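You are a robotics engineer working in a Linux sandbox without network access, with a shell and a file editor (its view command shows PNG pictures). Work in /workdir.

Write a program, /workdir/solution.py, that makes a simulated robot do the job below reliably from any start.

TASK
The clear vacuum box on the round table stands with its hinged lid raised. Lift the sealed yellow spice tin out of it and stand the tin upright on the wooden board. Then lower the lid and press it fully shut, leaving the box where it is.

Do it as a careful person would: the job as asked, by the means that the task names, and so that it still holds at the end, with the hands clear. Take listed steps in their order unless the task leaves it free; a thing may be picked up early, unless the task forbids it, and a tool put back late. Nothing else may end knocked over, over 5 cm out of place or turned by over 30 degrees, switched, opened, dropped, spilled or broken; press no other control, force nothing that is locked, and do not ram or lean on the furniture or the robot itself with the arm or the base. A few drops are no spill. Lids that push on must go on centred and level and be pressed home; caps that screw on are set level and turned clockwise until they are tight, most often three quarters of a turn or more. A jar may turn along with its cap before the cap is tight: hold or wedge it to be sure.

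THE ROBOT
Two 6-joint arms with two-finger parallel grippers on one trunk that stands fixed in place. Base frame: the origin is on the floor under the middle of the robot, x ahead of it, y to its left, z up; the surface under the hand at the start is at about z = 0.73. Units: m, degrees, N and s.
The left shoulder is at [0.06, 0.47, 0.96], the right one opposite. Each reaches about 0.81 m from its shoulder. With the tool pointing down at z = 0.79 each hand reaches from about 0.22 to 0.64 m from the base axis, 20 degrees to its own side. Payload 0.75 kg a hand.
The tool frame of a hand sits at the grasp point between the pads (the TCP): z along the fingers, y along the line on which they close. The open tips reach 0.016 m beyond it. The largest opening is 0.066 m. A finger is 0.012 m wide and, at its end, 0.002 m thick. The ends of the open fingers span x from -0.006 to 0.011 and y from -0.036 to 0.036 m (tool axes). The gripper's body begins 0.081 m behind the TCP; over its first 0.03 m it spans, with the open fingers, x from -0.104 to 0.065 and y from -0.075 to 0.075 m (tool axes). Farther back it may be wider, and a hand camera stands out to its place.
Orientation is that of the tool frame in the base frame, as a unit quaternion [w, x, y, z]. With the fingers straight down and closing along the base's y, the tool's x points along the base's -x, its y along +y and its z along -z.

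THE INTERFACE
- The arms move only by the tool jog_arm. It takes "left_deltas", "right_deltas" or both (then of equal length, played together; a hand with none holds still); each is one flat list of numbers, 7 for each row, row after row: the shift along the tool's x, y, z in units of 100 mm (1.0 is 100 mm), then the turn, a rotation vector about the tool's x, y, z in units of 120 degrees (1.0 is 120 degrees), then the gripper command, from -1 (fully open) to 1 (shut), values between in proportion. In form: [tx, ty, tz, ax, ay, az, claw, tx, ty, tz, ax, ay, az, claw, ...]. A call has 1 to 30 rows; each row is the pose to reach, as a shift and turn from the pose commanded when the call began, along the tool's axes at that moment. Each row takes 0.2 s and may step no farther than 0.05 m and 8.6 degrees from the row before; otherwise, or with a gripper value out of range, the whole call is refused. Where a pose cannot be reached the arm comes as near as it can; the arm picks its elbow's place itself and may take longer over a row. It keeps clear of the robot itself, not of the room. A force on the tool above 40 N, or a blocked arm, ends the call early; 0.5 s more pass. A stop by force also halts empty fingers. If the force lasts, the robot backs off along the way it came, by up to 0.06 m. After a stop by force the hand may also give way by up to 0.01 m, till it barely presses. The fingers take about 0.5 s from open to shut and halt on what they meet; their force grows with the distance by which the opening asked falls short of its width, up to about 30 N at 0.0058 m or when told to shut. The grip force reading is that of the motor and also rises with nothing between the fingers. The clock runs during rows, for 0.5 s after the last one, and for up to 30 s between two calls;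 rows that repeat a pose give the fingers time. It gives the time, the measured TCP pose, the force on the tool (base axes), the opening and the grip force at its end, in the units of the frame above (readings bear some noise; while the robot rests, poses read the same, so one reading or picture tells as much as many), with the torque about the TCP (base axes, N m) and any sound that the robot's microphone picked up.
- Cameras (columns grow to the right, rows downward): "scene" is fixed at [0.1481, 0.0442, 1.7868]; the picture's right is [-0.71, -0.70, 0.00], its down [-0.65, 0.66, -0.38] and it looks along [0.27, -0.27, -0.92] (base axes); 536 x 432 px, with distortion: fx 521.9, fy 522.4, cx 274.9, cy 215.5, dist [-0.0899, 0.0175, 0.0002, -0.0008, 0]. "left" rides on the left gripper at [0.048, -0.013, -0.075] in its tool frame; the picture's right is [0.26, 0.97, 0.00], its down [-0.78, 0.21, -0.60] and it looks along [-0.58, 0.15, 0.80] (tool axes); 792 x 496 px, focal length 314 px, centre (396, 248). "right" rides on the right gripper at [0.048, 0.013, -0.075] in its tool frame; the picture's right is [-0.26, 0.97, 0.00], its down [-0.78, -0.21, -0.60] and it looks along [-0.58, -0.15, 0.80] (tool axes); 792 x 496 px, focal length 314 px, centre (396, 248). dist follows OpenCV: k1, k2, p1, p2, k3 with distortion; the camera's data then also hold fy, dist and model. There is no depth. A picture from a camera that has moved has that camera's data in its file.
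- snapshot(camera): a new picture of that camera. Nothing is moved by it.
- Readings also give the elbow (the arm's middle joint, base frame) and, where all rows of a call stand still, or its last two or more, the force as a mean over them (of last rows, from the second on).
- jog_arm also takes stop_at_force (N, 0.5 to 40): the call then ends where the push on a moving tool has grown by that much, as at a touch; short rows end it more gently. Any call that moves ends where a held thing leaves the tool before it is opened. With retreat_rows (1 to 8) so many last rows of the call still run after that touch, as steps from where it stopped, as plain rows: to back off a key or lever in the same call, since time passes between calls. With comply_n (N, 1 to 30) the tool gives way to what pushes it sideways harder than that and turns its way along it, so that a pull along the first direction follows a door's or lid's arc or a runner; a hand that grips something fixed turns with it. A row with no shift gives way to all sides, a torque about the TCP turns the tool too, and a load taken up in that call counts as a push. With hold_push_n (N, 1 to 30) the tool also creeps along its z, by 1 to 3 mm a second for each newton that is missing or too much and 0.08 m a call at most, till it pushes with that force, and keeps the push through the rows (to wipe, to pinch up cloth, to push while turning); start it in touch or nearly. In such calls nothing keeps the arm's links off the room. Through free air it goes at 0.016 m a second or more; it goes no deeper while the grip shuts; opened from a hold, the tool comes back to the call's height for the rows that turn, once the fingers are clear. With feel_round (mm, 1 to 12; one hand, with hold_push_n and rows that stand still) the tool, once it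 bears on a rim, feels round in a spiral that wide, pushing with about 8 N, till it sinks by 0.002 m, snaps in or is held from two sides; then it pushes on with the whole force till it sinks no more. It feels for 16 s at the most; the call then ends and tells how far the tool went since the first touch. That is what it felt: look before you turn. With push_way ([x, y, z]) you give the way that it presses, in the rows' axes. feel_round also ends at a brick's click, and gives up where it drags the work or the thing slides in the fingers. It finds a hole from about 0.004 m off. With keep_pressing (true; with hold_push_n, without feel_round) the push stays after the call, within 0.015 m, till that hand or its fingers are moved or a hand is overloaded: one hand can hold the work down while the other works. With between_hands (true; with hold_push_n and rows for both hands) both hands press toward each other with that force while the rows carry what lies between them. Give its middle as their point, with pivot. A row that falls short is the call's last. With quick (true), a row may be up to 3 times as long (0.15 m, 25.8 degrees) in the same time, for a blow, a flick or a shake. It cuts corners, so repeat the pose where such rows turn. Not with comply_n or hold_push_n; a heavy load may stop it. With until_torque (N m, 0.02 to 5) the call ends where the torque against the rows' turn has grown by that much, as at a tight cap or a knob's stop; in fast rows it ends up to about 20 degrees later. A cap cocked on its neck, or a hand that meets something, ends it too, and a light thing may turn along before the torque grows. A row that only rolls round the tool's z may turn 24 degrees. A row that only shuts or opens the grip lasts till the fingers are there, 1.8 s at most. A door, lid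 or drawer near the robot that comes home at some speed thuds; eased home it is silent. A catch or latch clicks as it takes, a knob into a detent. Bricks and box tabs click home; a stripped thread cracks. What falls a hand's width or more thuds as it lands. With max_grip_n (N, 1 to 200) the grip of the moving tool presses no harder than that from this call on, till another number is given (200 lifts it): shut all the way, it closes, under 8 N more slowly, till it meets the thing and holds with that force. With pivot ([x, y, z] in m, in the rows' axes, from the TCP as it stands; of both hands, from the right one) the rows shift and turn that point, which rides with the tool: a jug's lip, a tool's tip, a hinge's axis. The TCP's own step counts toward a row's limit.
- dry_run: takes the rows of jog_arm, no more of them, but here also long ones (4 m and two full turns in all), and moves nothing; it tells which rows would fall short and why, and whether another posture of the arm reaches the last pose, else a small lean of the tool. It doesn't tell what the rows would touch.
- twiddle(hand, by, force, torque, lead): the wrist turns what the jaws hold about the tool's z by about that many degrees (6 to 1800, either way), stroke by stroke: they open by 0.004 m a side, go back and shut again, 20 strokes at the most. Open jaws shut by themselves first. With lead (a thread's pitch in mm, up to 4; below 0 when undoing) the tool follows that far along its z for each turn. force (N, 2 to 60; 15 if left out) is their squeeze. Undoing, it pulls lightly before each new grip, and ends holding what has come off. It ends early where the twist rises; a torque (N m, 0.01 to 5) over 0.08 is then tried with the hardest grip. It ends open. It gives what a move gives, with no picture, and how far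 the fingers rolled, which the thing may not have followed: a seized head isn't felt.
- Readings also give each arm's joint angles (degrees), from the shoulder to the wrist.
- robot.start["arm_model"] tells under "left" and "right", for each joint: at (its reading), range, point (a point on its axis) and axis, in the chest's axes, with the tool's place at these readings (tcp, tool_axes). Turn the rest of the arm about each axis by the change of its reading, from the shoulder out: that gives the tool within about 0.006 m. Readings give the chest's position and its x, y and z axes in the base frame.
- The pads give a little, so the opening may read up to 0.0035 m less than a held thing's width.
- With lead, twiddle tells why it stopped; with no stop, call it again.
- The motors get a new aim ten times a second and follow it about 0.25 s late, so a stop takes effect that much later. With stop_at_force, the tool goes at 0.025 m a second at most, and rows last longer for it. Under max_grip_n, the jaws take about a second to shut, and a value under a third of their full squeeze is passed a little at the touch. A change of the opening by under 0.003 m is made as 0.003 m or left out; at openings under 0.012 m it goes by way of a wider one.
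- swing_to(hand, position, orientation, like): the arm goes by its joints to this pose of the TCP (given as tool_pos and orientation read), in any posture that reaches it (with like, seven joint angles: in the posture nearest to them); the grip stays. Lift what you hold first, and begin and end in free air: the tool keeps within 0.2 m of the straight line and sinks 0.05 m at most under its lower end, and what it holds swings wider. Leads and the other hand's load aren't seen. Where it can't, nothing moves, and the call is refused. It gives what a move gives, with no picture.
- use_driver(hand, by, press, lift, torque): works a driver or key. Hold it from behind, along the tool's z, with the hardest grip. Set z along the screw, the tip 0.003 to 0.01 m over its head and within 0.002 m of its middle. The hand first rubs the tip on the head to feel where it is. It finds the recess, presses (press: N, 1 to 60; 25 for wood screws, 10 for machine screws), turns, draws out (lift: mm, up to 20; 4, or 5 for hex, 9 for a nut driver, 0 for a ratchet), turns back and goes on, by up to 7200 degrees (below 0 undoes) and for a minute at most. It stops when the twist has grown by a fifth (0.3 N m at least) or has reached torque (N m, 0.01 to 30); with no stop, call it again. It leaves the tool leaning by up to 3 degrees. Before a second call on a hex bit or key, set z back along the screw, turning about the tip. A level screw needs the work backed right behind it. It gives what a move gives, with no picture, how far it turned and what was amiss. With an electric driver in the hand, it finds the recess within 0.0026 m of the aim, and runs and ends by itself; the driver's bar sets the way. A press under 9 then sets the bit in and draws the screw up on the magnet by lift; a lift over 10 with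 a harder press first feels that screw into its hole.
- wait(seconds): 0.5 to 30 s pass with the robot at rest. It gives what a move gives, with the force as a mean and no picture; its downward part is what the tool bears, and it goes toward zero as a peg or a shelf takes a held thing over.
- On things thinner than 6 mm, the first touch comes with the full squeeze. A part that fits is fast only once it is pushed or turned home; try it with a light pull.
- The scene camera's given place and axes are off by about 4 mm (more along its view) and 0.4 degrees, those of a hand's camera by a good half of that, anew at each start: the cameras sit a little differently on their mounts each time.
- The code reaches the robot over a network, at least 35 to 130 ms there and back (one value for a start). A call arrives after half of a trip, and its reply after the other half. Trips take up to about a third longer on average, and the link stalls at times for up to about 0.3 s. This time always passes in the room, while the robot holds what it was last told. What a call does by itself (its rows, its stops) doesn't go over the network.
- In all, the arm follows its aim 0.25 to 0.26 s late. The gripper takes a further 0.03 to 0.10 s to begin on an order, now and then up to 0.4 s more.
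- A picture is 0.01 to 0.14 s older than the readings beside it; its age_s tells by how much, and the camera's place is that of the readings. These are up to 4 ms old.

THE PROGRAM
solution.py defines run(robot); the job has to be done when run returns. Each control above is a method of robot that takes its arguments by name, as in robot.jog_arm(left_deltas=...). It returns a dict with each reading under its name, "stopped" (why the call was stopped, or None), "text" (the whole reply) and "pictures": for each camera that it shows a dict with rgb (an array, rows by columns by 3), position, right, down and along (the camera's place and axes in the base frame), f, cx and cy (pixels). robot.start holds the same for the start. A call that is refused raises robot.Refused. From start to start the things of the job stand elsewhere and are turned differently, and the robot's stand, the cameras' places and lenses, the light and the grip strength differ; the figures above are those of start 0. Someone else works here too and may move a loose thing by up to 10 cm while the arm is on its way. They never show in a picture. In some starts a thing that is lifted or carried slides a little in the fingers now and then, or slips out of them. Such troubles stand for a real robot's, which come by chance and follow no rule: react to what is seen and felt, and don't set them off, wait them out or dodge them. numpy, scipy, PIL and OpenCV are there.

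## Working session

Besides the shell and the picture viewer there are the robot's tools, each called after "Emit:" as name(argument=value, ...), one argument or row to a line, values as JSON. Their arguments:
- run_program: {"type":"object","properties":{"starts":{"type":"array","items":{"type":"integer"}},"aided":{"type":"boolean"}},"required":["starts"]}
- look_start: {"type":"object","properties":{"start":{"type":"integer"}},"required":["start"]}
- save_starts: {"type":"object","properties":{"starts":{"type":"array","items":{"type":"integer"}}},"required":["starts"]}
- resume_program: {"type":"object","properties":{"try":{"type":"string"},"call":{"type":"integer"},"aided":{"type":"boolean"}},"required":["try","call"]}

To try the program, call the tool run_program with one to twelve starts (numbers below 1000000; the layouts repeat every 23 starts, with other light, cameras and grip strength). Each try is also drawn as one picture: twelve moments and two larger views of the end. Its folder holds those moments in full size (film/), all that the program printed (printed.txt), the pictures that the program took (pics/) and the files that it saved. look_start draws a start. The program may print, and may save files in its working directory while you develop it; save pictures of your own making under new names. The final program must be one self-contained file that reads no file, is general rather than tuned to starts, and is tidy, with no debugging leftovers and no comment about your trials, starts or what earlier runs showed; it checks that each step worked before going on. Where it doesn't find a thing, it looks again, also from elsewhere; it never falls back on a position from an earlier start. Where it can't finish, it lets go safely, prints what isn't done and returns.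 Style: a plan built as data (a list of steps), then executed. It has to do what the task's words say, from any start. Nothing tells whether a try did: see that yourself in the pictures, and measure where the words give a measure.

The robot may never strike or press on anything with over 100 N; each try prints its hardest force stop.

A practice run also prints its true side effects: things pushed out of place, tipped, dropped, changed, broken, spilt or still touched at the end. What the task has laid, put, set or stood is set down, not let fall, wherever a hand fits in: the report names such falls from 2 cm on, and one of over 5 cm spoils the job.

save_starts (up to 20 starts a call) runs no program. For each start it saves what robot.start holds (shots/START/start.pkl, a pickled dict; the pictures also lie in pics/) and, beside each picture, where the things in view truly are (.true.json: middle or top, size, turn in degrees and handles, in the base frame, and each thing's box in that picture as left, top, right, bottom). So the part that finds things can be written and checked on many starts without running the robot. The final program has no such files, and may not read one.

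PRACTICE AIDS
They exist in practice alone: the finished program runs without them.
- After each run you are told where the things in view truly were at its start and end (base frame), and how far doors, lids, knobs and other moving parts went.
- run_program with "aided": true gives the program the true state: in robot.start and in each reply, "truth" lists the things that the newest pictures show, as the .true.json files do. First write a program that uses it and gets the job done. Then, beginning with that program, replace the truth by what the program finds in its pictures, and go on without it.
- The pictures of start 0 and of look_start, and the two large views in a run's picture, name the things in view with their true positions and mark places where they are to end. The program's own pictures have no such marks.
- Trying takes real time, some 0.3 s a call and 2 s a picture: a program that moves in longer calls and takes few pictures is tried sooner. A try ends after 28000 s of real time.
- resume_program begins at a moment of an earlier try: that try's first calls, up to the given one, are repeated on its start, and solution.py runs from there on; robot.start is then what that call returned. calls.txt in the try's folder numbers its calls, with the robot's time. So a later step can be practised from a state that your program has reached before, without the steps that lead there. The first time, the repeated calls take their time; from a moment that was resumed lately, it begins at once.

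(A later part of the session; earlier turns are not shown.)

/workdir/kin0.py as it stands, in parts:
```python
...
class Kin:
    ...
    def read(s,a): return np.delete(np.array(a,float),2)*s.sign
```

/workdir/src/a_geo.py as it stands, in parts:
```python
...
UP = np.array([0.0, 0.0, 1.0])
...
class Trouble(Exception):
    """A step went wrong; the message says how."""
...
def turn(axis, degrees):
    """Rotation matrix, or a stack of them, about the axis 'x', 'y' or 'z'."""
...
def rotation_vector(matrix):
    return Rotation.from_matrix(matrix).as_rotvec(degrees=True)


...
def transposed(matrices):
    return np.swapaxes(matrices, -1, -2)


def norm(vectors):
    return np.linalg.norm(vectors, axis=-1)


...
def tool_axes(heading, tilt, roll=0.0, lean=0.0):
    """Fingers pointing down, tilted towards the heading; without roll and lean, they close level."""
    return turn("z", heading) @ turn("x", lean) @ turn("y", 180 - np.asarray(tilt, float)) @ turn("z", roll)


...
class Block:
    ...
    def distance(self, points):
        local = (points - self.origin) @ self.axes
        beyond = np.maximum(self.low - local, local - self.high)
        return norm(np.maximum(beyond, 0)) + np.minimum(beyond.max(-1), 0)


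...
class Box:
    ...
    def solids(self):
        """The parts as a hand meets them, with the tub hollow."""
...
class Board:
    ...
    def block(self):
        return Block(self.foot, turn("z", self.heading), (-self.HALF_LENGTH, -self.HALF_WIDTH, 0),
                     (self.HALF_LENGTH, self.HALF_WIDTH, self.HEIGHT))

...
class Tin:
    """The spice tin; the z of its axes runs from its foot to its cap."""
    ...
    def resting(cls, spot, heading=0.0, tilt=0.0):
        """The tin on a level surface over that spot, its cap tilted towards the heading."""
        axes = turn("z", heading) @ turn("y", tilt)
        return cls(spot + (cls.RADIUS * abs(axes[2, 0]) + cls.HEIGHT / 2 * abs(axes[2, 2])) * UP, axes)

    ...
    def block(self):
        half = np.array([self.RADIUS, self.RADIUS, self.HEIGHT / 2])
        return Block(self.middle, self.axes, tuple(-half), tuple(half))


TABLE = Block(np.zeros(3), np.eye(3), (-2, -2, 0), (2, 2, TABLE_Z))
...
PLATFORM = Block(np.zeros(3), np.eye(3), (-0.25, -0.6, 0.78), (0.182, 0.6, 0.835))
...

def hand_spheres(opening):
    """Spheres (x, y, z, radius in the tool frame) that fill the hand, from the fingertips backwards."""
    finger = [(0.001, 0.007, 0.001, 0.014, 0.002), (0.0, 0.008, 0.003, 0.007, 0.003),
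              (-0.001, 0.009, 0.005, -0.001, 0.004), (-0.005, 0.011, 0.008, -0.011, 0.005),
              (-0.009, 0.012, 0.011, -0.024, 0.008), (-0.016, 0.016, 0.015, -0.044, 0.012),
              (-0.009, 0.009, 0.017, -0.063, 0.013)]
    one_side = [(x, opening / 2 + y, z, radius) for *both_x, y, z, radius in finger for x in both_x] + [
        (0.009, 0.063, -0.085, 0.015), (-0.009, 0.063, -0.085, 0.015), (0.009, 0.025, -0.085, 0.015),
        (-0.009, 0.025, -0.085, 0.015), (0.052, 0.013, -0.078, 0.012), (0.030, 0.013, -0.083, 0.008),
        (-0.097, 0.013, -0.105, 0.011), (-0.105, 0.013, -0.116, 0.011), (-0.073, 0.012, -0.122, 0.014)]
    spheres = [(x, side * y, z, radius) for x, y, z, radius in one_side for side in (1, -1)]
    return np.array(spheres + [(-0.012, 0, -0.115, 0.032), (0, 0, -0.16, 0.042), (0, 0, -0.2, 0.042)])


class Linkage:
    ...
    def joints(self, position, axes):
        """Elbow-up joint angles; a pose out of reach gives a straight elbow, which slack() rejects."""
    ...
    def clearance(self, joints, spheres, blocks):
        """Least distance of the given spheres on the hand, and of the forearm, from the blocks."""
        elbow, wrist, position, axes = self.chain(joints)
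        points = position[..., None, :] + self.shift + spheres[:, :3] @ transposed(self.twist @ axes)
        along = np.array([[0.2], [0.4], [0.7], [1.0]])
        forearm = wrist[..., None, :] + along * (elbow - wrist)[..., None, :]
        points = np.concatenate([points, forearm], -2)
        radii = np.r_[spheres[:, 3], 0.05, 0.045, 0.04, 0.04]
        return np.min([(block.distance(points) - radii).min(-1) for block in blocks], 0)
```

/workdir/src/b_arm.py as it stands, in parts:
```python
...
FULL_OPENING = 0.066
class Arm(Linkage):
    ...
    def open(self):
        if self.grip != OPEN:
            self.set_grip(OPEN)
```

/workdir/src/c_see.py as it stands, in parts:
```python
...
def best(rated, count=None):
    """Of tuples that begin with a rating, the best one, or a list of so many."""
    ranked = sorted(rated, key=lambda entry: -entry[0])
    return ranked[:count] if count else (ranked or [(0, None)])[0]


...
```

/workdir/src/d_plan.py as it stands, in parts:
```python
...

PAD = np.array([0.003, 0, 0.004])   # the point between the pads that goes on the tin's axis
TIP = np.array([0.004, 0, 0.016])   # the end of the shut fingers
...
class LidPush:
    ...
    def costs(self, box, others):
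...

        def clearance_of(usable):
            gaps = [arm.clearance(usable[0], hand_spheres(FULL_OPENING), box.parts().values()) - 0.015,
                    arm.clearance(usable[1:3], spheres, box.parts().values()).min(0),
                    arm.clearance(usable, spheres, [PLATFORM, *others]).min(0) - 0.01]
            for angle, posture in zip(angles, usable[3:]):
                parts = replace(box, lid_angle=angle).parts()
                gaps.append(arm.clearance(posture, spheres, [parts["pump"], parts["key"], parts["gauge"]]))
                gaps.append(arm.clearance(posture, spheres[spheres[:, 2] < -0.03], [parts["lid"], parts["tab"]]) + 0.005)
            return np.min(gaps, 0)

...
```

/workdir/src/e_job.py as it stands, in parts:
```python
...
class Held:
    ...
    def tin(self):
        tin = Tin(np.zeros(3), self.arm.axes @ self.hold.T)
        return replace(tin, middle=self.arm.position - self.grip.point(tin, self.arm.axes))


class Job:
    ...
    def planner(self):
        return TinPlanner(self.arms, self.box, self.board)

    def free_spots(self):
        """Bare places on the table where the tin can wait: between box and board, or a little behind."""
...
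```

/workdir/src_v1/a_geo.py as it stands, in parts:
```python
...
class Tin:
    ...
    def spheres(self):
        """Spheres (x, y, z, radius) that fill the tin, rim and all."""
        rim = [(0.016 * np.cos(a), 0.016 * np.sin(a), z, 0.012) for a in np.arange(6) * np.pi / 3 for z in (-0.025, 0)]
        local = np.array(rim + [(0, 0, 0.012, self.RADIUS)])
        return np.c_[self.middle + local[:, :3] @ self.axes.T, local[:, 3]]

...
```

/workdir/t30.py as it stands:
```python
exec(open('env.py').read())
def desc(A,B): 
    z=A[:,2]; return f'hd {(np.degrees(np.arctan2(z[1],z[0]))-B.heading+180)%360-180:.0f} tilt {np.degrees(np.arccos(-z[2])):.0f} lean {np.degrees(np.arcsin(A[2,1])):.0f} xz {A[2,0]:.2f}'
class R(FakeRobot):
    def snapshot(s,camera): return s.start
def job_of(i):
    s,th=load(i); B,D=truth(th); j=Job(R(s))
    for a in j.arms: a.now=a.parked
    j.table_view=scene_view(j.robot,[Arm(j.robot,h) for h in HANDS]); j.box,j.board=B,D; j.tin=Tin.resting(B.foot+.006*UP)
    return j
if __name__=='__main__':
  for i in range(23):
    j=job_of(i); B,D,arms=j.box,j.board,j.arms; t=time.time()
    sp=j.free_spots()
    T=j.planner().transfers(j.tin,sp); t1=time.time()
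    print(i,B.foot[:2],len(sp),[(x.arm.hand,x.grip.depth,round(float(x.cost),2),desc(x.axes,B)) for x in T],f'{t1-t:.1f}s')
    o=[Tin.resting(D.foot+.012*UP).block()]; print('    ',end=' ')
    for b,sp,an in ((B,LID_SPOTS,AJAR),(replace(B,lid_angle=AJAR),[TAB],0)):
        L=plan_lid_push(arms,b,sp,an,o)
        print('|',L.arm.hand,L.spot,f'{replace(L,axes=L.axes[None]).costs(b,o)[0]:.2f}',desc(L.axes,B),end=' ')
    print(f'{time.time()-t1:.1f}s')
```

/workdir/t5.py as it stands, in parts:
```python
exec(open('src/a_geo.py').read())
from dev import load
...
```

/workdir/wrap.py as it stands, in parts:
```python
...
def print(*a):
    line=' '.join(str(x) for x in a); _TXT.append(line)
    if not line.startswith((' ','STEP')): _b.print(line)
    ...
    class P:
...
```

View /workdir/v/h.png

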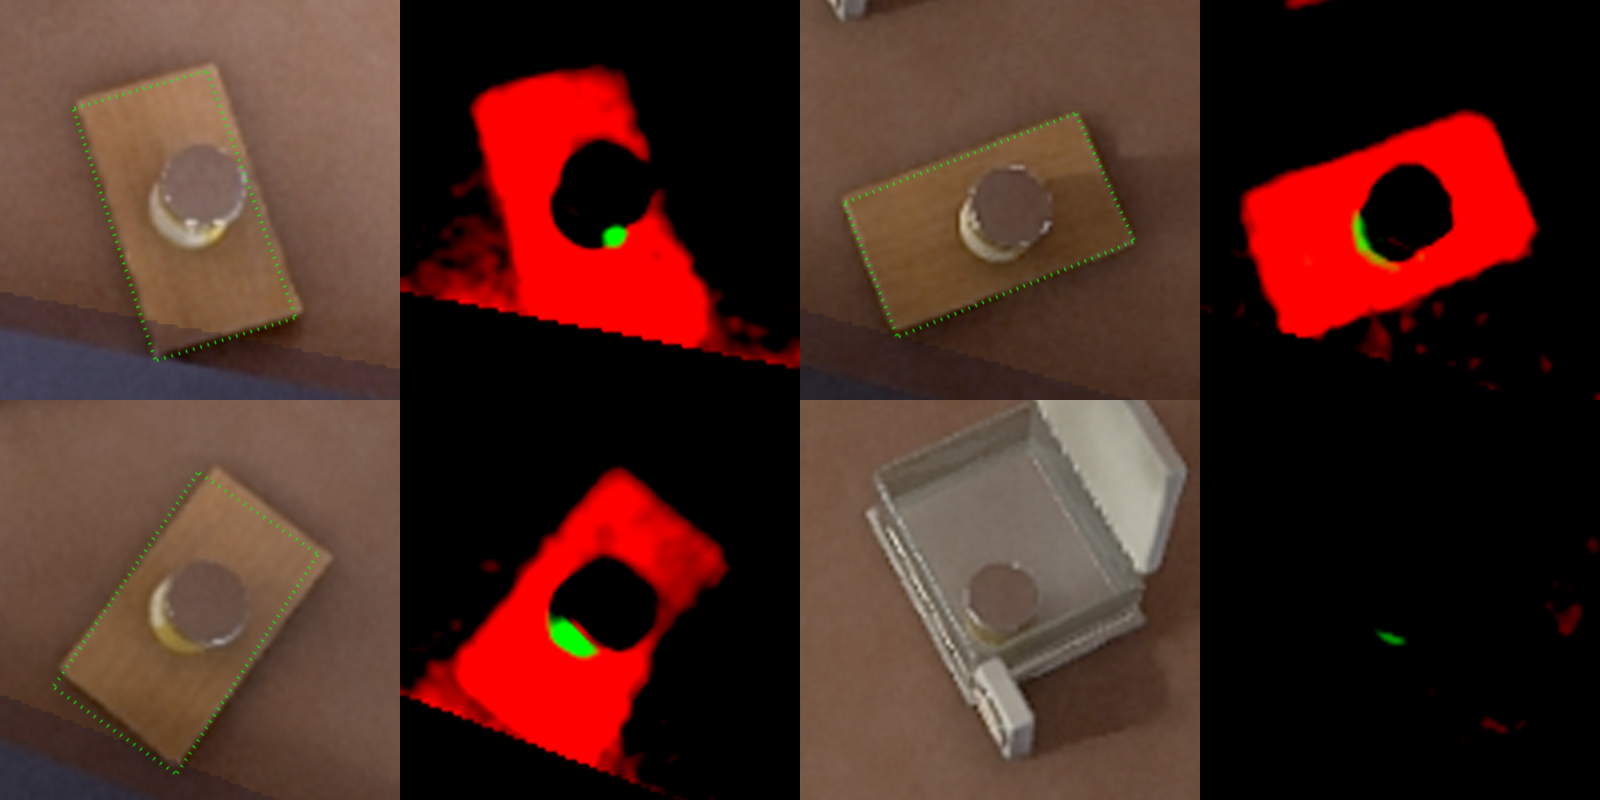

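```bash
cd /workdir && cp -r src src_v2 && python3 - <<'EOF'
import re
def sub(f,a,b):
    s=open(f).read(); assert s.count(a)==1,(f,a,s.count(a)); open(f,'w').write(s.replace(a,b))
g='src/a_geo.py'
sub(g,'''def hand_spheres(opening):
    """Spheres (x, y, z, radius in the tool frame) that fill the hand, from the fingertips backwards."""''','''def gap(points, radii, blocks):
    """Least distance of each set of spheres from the blocks."""
    return np.min([(block.distance(points) - radii).min(-1) for block in blocks], 0)


def hand_spheres(opening):
    """Spheres (x, y, z, radius in the tool frame) that fill the hand, from the fingertips backwards."""''')
sub(g,'''        points = np.concatenate([points, forearm], -2)
        radii = np.r_[spheres[:, 3], 0.05, 0.045, 0.04, 0.04]
        return np.min([(block.distance(points) - radii).min(-1) for block in blocks], 0)''',
'''        return gap(np.concatenate([points, forearm], -2), np.r_[spheres[:, 3], 0.05, 0.045, 0.04, 0.04], blocks)''')
s=open('src/d_plan.py').read()
a=s.index('PAD = np.array'); b=s.index('TAB = (')
new='''PAD = (0.003, 0, 0.004)             # the middle of the pads
TIP = np.array([0.004, 0, 0.016])   # the end of the shut fingers
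NARROW = 0.06                       # an opening for tight places
LOOK, HOVER, LIFT = 0.15, 0.065, 0.095
RELAY_COST, COST_LIMIT = 0.25, 2.5


def posture_costs(arm, postures, clearance_of):
    """Cost of each run of postures (stations first): close shaves, strained joints, and earlier mishaps."""
    slack = arm.slack(postures).min(0)
    usable = (slack > 0) & (np.abs(np.diff(postures, axis=0)).max((0, -1), initial=0) < 50)
    clearance, postures = clearance_of(usable), postures[:, usable]
    stretch = np.exp((arm.LOW[2] - postures[..., 2].min(0)) / 10)
    mishaps = sum(np.exp(-(norm(postures - posture).min(0) / 20) ** 2) for posture in arm.shunned)
    costs = np.full(slack.shape, np.inf)
    costs[usable] = np.exp(-np.maximum(clearance, -0.05) / 0.005) + 200 * np.maximum(-clearance, 0) \\
        + 0.25 * np.exp(-slack[usable] / 4) + 0.3 * stretch + 0.3 * mishaps
    return costs


@dataclass(frozen=True)
class Grip:
    """Where the fingers go on the tin, and what that costs in safety."""
    cost: float
    depth: float            # below the cap
    lean: float = 0         # sideways, against the tin's axis
    pad: tuple = PAD        # the point of the tool that goes on the tin's axis
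    opening: float = FULL_OPENING

    def point(self, tin, axes):
        """Where the TCP is when a hand with these axes has the tin in this grip."""
        return tin.middle + (tin.HEIGHT / 2 - self.depth) * tin.axis - axes @ self.pad


def firm_grips(tin):
    """Grips to carry the tin by, as it rests; the safest come first."""
    if tin.tilt < 30:
        grips = [Grip(cost + 0.012 * abs(lean), depth, lean) for lean in (0, 8, -8, 16, -16)
                 for depth, cost in ((0.03, 0), (0.022, 0.03), (0.012, 0.14), (0.003, 0.35))]
    else:
        grips = [Grip(cost + extra, depth, 0, (0.003, 0, z), opening)
                 for z, opening, extra in ((0.006, FULL_OPENING, 0), (0.012, NARROW, 0.15))
                 for depth, cost in ((0.03, 0), (0.04, 0.03), (0.02, 0.05), (0.05, 0.1), (0.012, 0.2), (0.058, 0.25))]
    return sorted(grips, key=lambda grip: grip.cost)


def light_grips(tin):
    """Grips with the very ends of the fingers, good enough to draw the tin away from the tub's walls."""
    ends = ((0.004, 0.014, 0), (0.004, 0.02, 0.15), (0.012, 0.012, 0.1), (-0.004, 0.012, 0.1))
    depths = (0.014,) if tin.tilt < 30 else (0.035, 0.014, 0.056)
    grips = [Grip(cost + 0.01 * abs(lean), depth, lean, (x, 0, z), NARROW)
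             for (x, z, cost), depth, lean in product(ends, depths, (0, 12, -12))]
    return sorted(grips, key=lambda grip: grip.cost)


@dataclass
class Transfer:
    """One arm takes the tin from `start`, with that grip and those tool axes, and leaves it as `goal`."""
    arm: Arm
    grip: Grip
    axes: np.ndarray
    start: Tin
    goal: Tin
    cost: float


class TinPlanner:
    """Finds ways to take and leave the tin. A hold is the tool's axes in the tin's frame."""
    TILT, ROLL, SPIN = np.meshgrid(np.arange(0, 181, 4), [0, 180], np.arange(0, 360, 5), indexing="ij")

    def __init__(self, arms, box, board):
        self.arms, self.box, self.board = arms, box, board
        self.blocks = [TABLE, PLATFORM, board.block(), *box.solids().values()]
        self.tables = {}

    def lift_of(self, tin):
        """The shift that lifts the tin clear of the tub's rim, and away from the lid."""
        if not self.box.holds(tin.middle):
            return 0.08 * UP
        along, across, _ = (tin.middle - self.box.foot) @ self.box.axes
        return self.box.axes @ [min(-0.012 - along, 0), -0.15 * across, LIFT]

    def hold_costs(self, arm, grip, tin, holds):
        """Cost of taking or leaving the tin with each of the holds."""
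        near = [block for block in self.blocks if block.distance(tin.middle) < 0.35]
        axes = tin.axes @ holds
        point = grip.point(tin, axes)
        hand = hand_spheres(grip.opening)
        tips = np.r_[hand[:16], hand_spheres(2 * tin.RADIUS)[:16]]      # before and after they shut
        room = np.where(axes[..., 2, 2] < -0.3, 1.0, -1.0)
        room[room > 0] = gap(point[room > 0, None] + tips[:, :3] @ transposed(axes[room > 0]), tips[:, 3], near)
        fit = room > -0.003
        axes, point, back = axes[fit], point[fit], -axes[fit][..., 2]
        stations = (point + LOOK * back, point + HOVER * back, point, point + self.lift_of(tin))
        postures = np.array([arm.joints(station, axes) for station in stations])

        def clearance_of(usable):
            gaps = arm.clearance(postures[:, usable], hand, near) - [[0.012], [0.003], [0], [0.003]]
            return np.minimum(gaps.min(0), room[fit][usable])

        costs = np.full(fit.shape, np.inf)
        costs[fit] = posture_costs(arm, postures, clearance_of) + 0.12 * (1 - back[:, 2]) \\
            + 0.0001 * np.abs(postures[2, :, 3:]).sum(-1)
        return costs

    def table(self, arm, grip, tin):
        """The costs of all holds, by tilt, roll and spin."""
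        if (arm, grip, tin) not in self.tables:
            holds = tool_axes(self.SPIN, self.TILT, self.ROLL, grip.lean)
            self.tables[arm, grip, tin] = self.hold_costs(arm, grip, tin, holds)
        return self.tables[arm, grip, tin]

    def transfer(self, tin, grips, goals, limit):
        """The cheapest transfer of the tin to one of the (goal, extra cost) pairs, or None."""
        cheapest = None
        for grip, arm, (goal, extra) in product(grips, self.arms, goals):
            if grip.cost + extra >= limit or norm(goal.middle - arm.shoulder) > 0.81:
                continue
            costs = self.table(arm, grip, tin) + grip.cost + extra
            if costs.min() < limit:
                leaving = self.table(arm, grip, goal)
                costs = costs + (leaving / 2 if self.box.holds(goal.middle) else leaving.min(-1, keepdims=True))
            if costs.min() < limit:
                limit, index = costs.min(), costs.argmin()
                hold = tool_axes(self.SPIN.flat[index], self.TILT.flat[index], self.ROLL.flat[index], grip.lean)
                cheapest = Transfer(arm, grip, tin.axes @ hold, tin, goal, limit)
        return cheapest

    def board_goals(self):
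        """Places for the tin on the board, with extra costs; the middle is best."""
        along = turn("z", self.board.heading)[:, 0]
        return [(Tin.resting(self.board.foot + Board.HEIGHT * UP + offset * along), 3 * abs(offset))
                for offset in (0, 0.035, -0.035)]

    def tub_goals(self, tin):
        """Places for the tin, unturned, nearer to the tub's middle."""
        way = (self.box.foot - tin.middle) * [1, 1, 0]
        return [(replace(tin, middle=tin.middle + share * way), extra)
                for share, extra in ((1, 0), (0.6, 0.1)) if self.box.holds(tin.middle) and share * norm(way) > 0.015]

    def transfers(self, tin, spots):
        """Stand the tin on the board in one go or, if that is safer, by way of one of these free spots.

        Where the tub's walls leave no room for that, the tin is only drawn away from them.
        """
        goals = self.board_goals()
        direct = self.transfer(tin, firm_grips(tin), goals, COST_LIMIT)
        chosen, limit = ([direct], direct.cost) if direct else (None, COST_LIMIT)
        attitudes = [(0, 0)] + [(heading, 90) for heading in range(0, 360, 45) if tin.tilt > 30]
        for spot, attitude in product(spots, attitudes):
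            if limit < RELAY_COST + 0.1:
                break
            stopover = Tin.resting(spot, *attitude)
            second = self.transfer(stopover, firm_grips(stopover)[:1], goals, min(limit - RELAY_COST, 0.6))
            first = second and self.transfer(tin, firm_grips(tin), [(stopover, 0)], limit - RELAY_COST - second.cost)
            if first:
                chosen, limit = [first, second], first.cost + second.cost + RELAY_COST - 0.05
        drawing = self.transfer(tin, light_grips(tin), self.tub_goals(tin), limit - RELAY_COST if chosen else limit)
        if not (drawing or chosen):
            raise Trouble("no arm can get a safe grip on the tin")
        return [drawing] if drawing else chosen

    def put(self, arm, grip, hold, goal):
        """Cost and tool axes of the best way to leave the held tin as the goal."""
        holds = turn("z", np.arange(0, 360, 3)) @ hold
        travel = norm(rotation_vector(goal.axes @ holds @ arm.axes.T))
        costs = self.hold_costs(arm, grip, goal, holds) + 0.0005 * travel
        return costs.min(), goal.axes @ holds[costs.argmin()]


'''
s=s[:a]+new+s[b:]
s=s.replace('''        def clearance_of(usable):
            gaps = [arm.clearance(usable[0]''','''        def clearance_of(which):
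            usable = postures[:, which]
            gaps = [arm.clearance(usable[0]''')
open('src/d_plan.py','w').write(s)
EOF
cat > t33.py <<'EOF'
exec(open('t30.py').read().split("if __name__")[0])
def room(P,x):
    arm=x.arm; p=x.grip.point(x.start,x.axes); q=arm.joints(p,x.axes)
    return 1000*min(arm.clearance(q,hand_spheres(o),P.blocks) for o in (x.grip.opening,.052))
def report(j,tin,tag):
    B,D=j.box,j.board; t=time.time(); P=j.planner()
    b=D.foot-B.foot; bh=np.cross(b,UP)/norm(b); bh*=np.sign(bh@B.foot)
    sp=j.free_spots() or [B.foot+.62*b+.06*bh]
    try:
        T=P.transfers(tin,sp)
        print(tag,[('HOP' if B.holds(x.goal.middle) else 'relay' if len(T)>1 else 'go',x.arm.hand,x.grip.depth,x.grip.pad[::2],round(float(x.cost),2),f'room {room(P,x):.1f}',desc(x.axes,B)) for x in T[:1]],f'{time.time()-t:.0f}s',flush=True)
    except Trouble as e: print(tag,'NONE',f'{time.time()-t:.0f}s',flush=True)
if __name__=='__main__':
  for i in map(int,sys.argv[1:]):
    j=job_of(i); B=j.box
    for x,y in [(37,54),(37,-54),(-37,54),(-37,-54),(37,0),(-37,0),(0,54),(0,-54),(30,47),(30,-47),(-30,47),(-37,-42)]:
        report(j,Tin.resting(B.foot+B.axes@[x/1000,y/1000,.006]),f'{i} {x:3d} {y:3d}')
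EOF
(python3 t33.py 8 10 > v/o1.txt &) ; python3 t33.py 1 0 > v/o2.txt; sleep 20; cat v/o1.txt v/o2.txt
```

```text
8  37  54 [('HOP', 'left', 0.014, (0.004, 0.02), 0.98, 'room 3.5', 'hd 45 tilt 48 lean 0 xz -0.74')] 19s
8  37 -54 [('HOP', 'left', 0.014, (0.004, 0.02), 1.28, 'room 3.5', 'hd -45 tilt 48 lean 0 xz -0.74')] 17s
8 -37  54 [('HOP', 'left', 0.014, (0.004, 0.02), 1.18, 'room 1.0', 'hd 76 tilt 20 lean -12 xz 0.27')] 13s
8 -37 -54 [('HOP', 'left', 0.014, (0.004, 0.02), 1.19, 'room 1.0', 'hd -76 tilt 20 lean 12 xz 0.27')] 14s
8  37   0 [('go', 'left', 0.03, (0.003, 0.004), 0.17, 'room 14.5', 'hd 0 tilt 40 lean 0 xz 0.64')] 3s
8 -37   0 [('HOP', 'left', 0.014, (0.004, 0.014), 0.16, 'room 11.6', 'hd 0 tilt 8 lean 0 xz 0.14')] 15s
8   0  54 [('HOP', 'left', 0.014, (0.004, 0.014), 0.32, 'room 8.6', 'hd 65 tilt 32 lean 0 xz 0.53')] 17s
8   0 -54 [('HOP', 'left', 0.014, (0.004, 0.014), 0.32, 'room 8.6', 'hd -65 tilt 32 lean 0 xz 0.53')] 18s
8  30  47 [('HOP', 'left', 0.014, (0.004, 0.014), 0.49, 'room 5.6', 'hd 40 tilt 40 lean 0 xz -0.64')] 18s
8  30 -47 [('HOP', 'left', 0.014, (0.012, 0.012), 0.67, 'room 7.2', 'hd -53 tilt 34 lean 12 xz 0.52')] 18s
8 -30  47 [('HOP', 'left', 0.014, (0.004, 0.02), 0.58, 'room 6.7', 'hd 65 tilt 23 lean -12 xz 0.33')] 18s
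8 -37 -42 [('HOP', 'left', 0.014, (0.004, 0.02), 0.66, 'room 6.3', 'hd -51 tilt 14 lean 12 xz 0.14')] 25s
10  37  54 NONE 9s
10  37 -54 NONE 10s
10 -37  54 [('HOP', 'left', 0.014, (0.004, 0.02), 2.17, 'room -1.4', 'hd 37 tilt 45 lean 12 xz -0.68')] 9s
10 -37 -54 [('HOP', 'left', 0.014, (0.004, 0.02), 2.19, 'room -1.4', 'hd -37 tilt 45 lean -12 xz -0.68')] 9s
10  37   0 [('go', 'left', 0.022, (0.003, 0.004), 0.59, 'room 11.0', 'hd -5 tilt 48 lean 0 xz 0.74')] 9s
10 -37   0 [('HOP', 'left', 0.014, (0.012, 0.012), 0.43, 'room 7.9', 'hd -0 tilt 36 lean 0 xz -0.59')] 10s
10   0  54 [('go', 'right', 0.003, (0.003, 0.004), 1.41, 'room 3.3', 'hd 75 tilt 60 lean 8 xz -0.86')] 11s
10   0 -54 [('go', 'right', 0.003, (0.003, 0.004), 0.81, 'room 6.8', 'hd 60 tilt 29 lean 8 xz 0.46')] 12s
10  30  47 [('HOP', 'left', 0.014, (0.004, 0.02), 1.09, 'room 3.0', 'hd 25 tilt 48 lean 0 xz -0.74')] 11s
10  30 -47 [('HOP', 'left', 0.014, (0.004, 0.02), 1.12, 'room 3.0', 'hd -25 tilt 48 lean 0 xz -0.74')] 14s
10 -30  47 [('HOP', 'left', 0.014, (0.004, 0.02), 0.92, 'room 4.3', 'hd 34 tilt 41 lean 12 xz -0.63')] 10s
10 -37 -42 [('HOP', 'left', 0.014, (0.012, 0.012), 0.85, 'room 3.7', 'hd -24 tilt 41 lean -12 xz -0.63')] 12s
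1  37  54 [('HOP', 'left', 0.014, (0.004, 0.02), 0.98, 'room 3.5', 'hd 45 tilt 48 lean 0 xz -0.74')] 18s
1  37 -54 [('HOP', 'left', 0.014, (0.004, 0.02), 0.97, 'room 3.5', 'hd -45 tilt 48 lean 0 xz -0.74')] 17s
1 -37  54 [('HOP', 'left', 0.014, (0.004, 0.02), 1.23, 'room 1.0', 'hd 76 tilt 20 lean -12 xz 0.27')] 14s
1 -37 -54 [('HOP', 'left', 0.014, (0.004, 0.02), 1.21, 'room 1.0', 'hd -76 tilt 20 lean 12 xz 0.27')] 15s
1  37   0 [('HOP', 'left', 0.014, (0.004, 0.014), 0.14, 'room 16.1', 'hd 10 tilt 32 lean 0 xz 0.53')] 19s
1 -37   0 [('HOP', 'left', 0.014, (0.012, 0.012), 0.34, 'room 12.0', 'hd -0 tilt 28 lean 0 xz -0.47')] 30s
1   0  54 [('HOP', 'left', 0.014, (0.004, 0.014), 0.33, 'room 8.6', 'hd 65 tilt 32 lean 0 xz 0.53')] 25s
1   0 -54 [('HOP', 'left', 0.014, (0.004, 0.014), 0.33, 'room 8.6', 'hd -65 tilt 32 lean 0 xz 0.53')] 22s
1  30  47 [('HOP', 'left', 0.014, (0.004, 0.014), 0.49, 'room 5.6', 'hd 40 tilt 40 lean 0 xz -0.64')] 19s
1  30 -47 [('HOP', 'left', 0.014, (0.004, 0.014), 0.48, 'room 5.6', 'hd -40 tilt 40 lean 0 xz -0.64')] 19s
1 -30  47 [('HOP', 'left', 0.014, (0.004, 0.02), 0.6, 'room 6.7', 'hd 65 tilt 23 lean -12 xz 0.33')] 17s
1 -37 -42 [('HOP', 'left', 0.014, (0.004, 0.02), 0.55, 'room 7.9', 'hd -45 tilt 23 lean 12 xz 0.33')] 18s
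0  37  54 [('HOP', 'right', 0.014, (0.004, 0.02), 1.16, 'room 3.5', 'hd 45 tilt 48 lean 0 xz -0.74')] 10s
0  37 -54 [('HOP', 'right', 0.014, (0.004, 0.02), 1.87, 'room -0.8', 'hd 29 tilt 30 lean 12 xz 0.46')] 8s
0 -37  54 [('go', 'right', 0.003, (0.003, 0.004), 2.16, 'room -1.1', 'hd 69 tilt 50 lean -16 xz 0.71')] 7s
0 -37 -54 NONE 8s
0  37   0 [('go', 'right', 0.012, (0.003, 0.004), 0.77, 'room 7.5', 'hd 31 tilt 39 lean -16 xz 0.57')] 12s
0 -37   0 [('go', 'right', 0.012, (0.003, 0.004), 0.73, 'room 7.6', 'hd 67 tilt 20 lean -16 xz 0.20')] 10s
0   0  54 [('HOP', 'right', 0.014, (0.004, 0.014), 0.43, 'room 8.3', 'hd 65 tilt 40 lean 0 xz -0.64')] 12s
0   0 -54 [('go', 'right', 0.003, (0.003, 0.004), 0.8, 'room 6.8', 'hd 60 tilt 29 lean 8 xz 0.46')] 11s
0  30  47 [('HOP', 'right', 0.014, (0.004, 0.02), 0.73, 'room 7.9', 'hd 45 tilt 44 lean 0 xz -0.69')] 12s
0  30 -47 [('HOP', 'right', 0.014, (0.004, 0.02), 0.95, 'room 4.2', 'hd 34 tilt 30 lean 12 xz 0.46')] 10s
0 -30  47 [('HOP', 'right', 0.014, (-0.004, 0.012), 0.92, 'room 4.1', 'hd 68 tilt 34 lean -12 xz 0.52')] 9s
0 -37 -42 [('HOP', 'right', 0.014, (0.012, 0.012), 1.2, 'room 1.5', 'hd 30 tilt 28 lean 0 xz -0.47')] 10s
```

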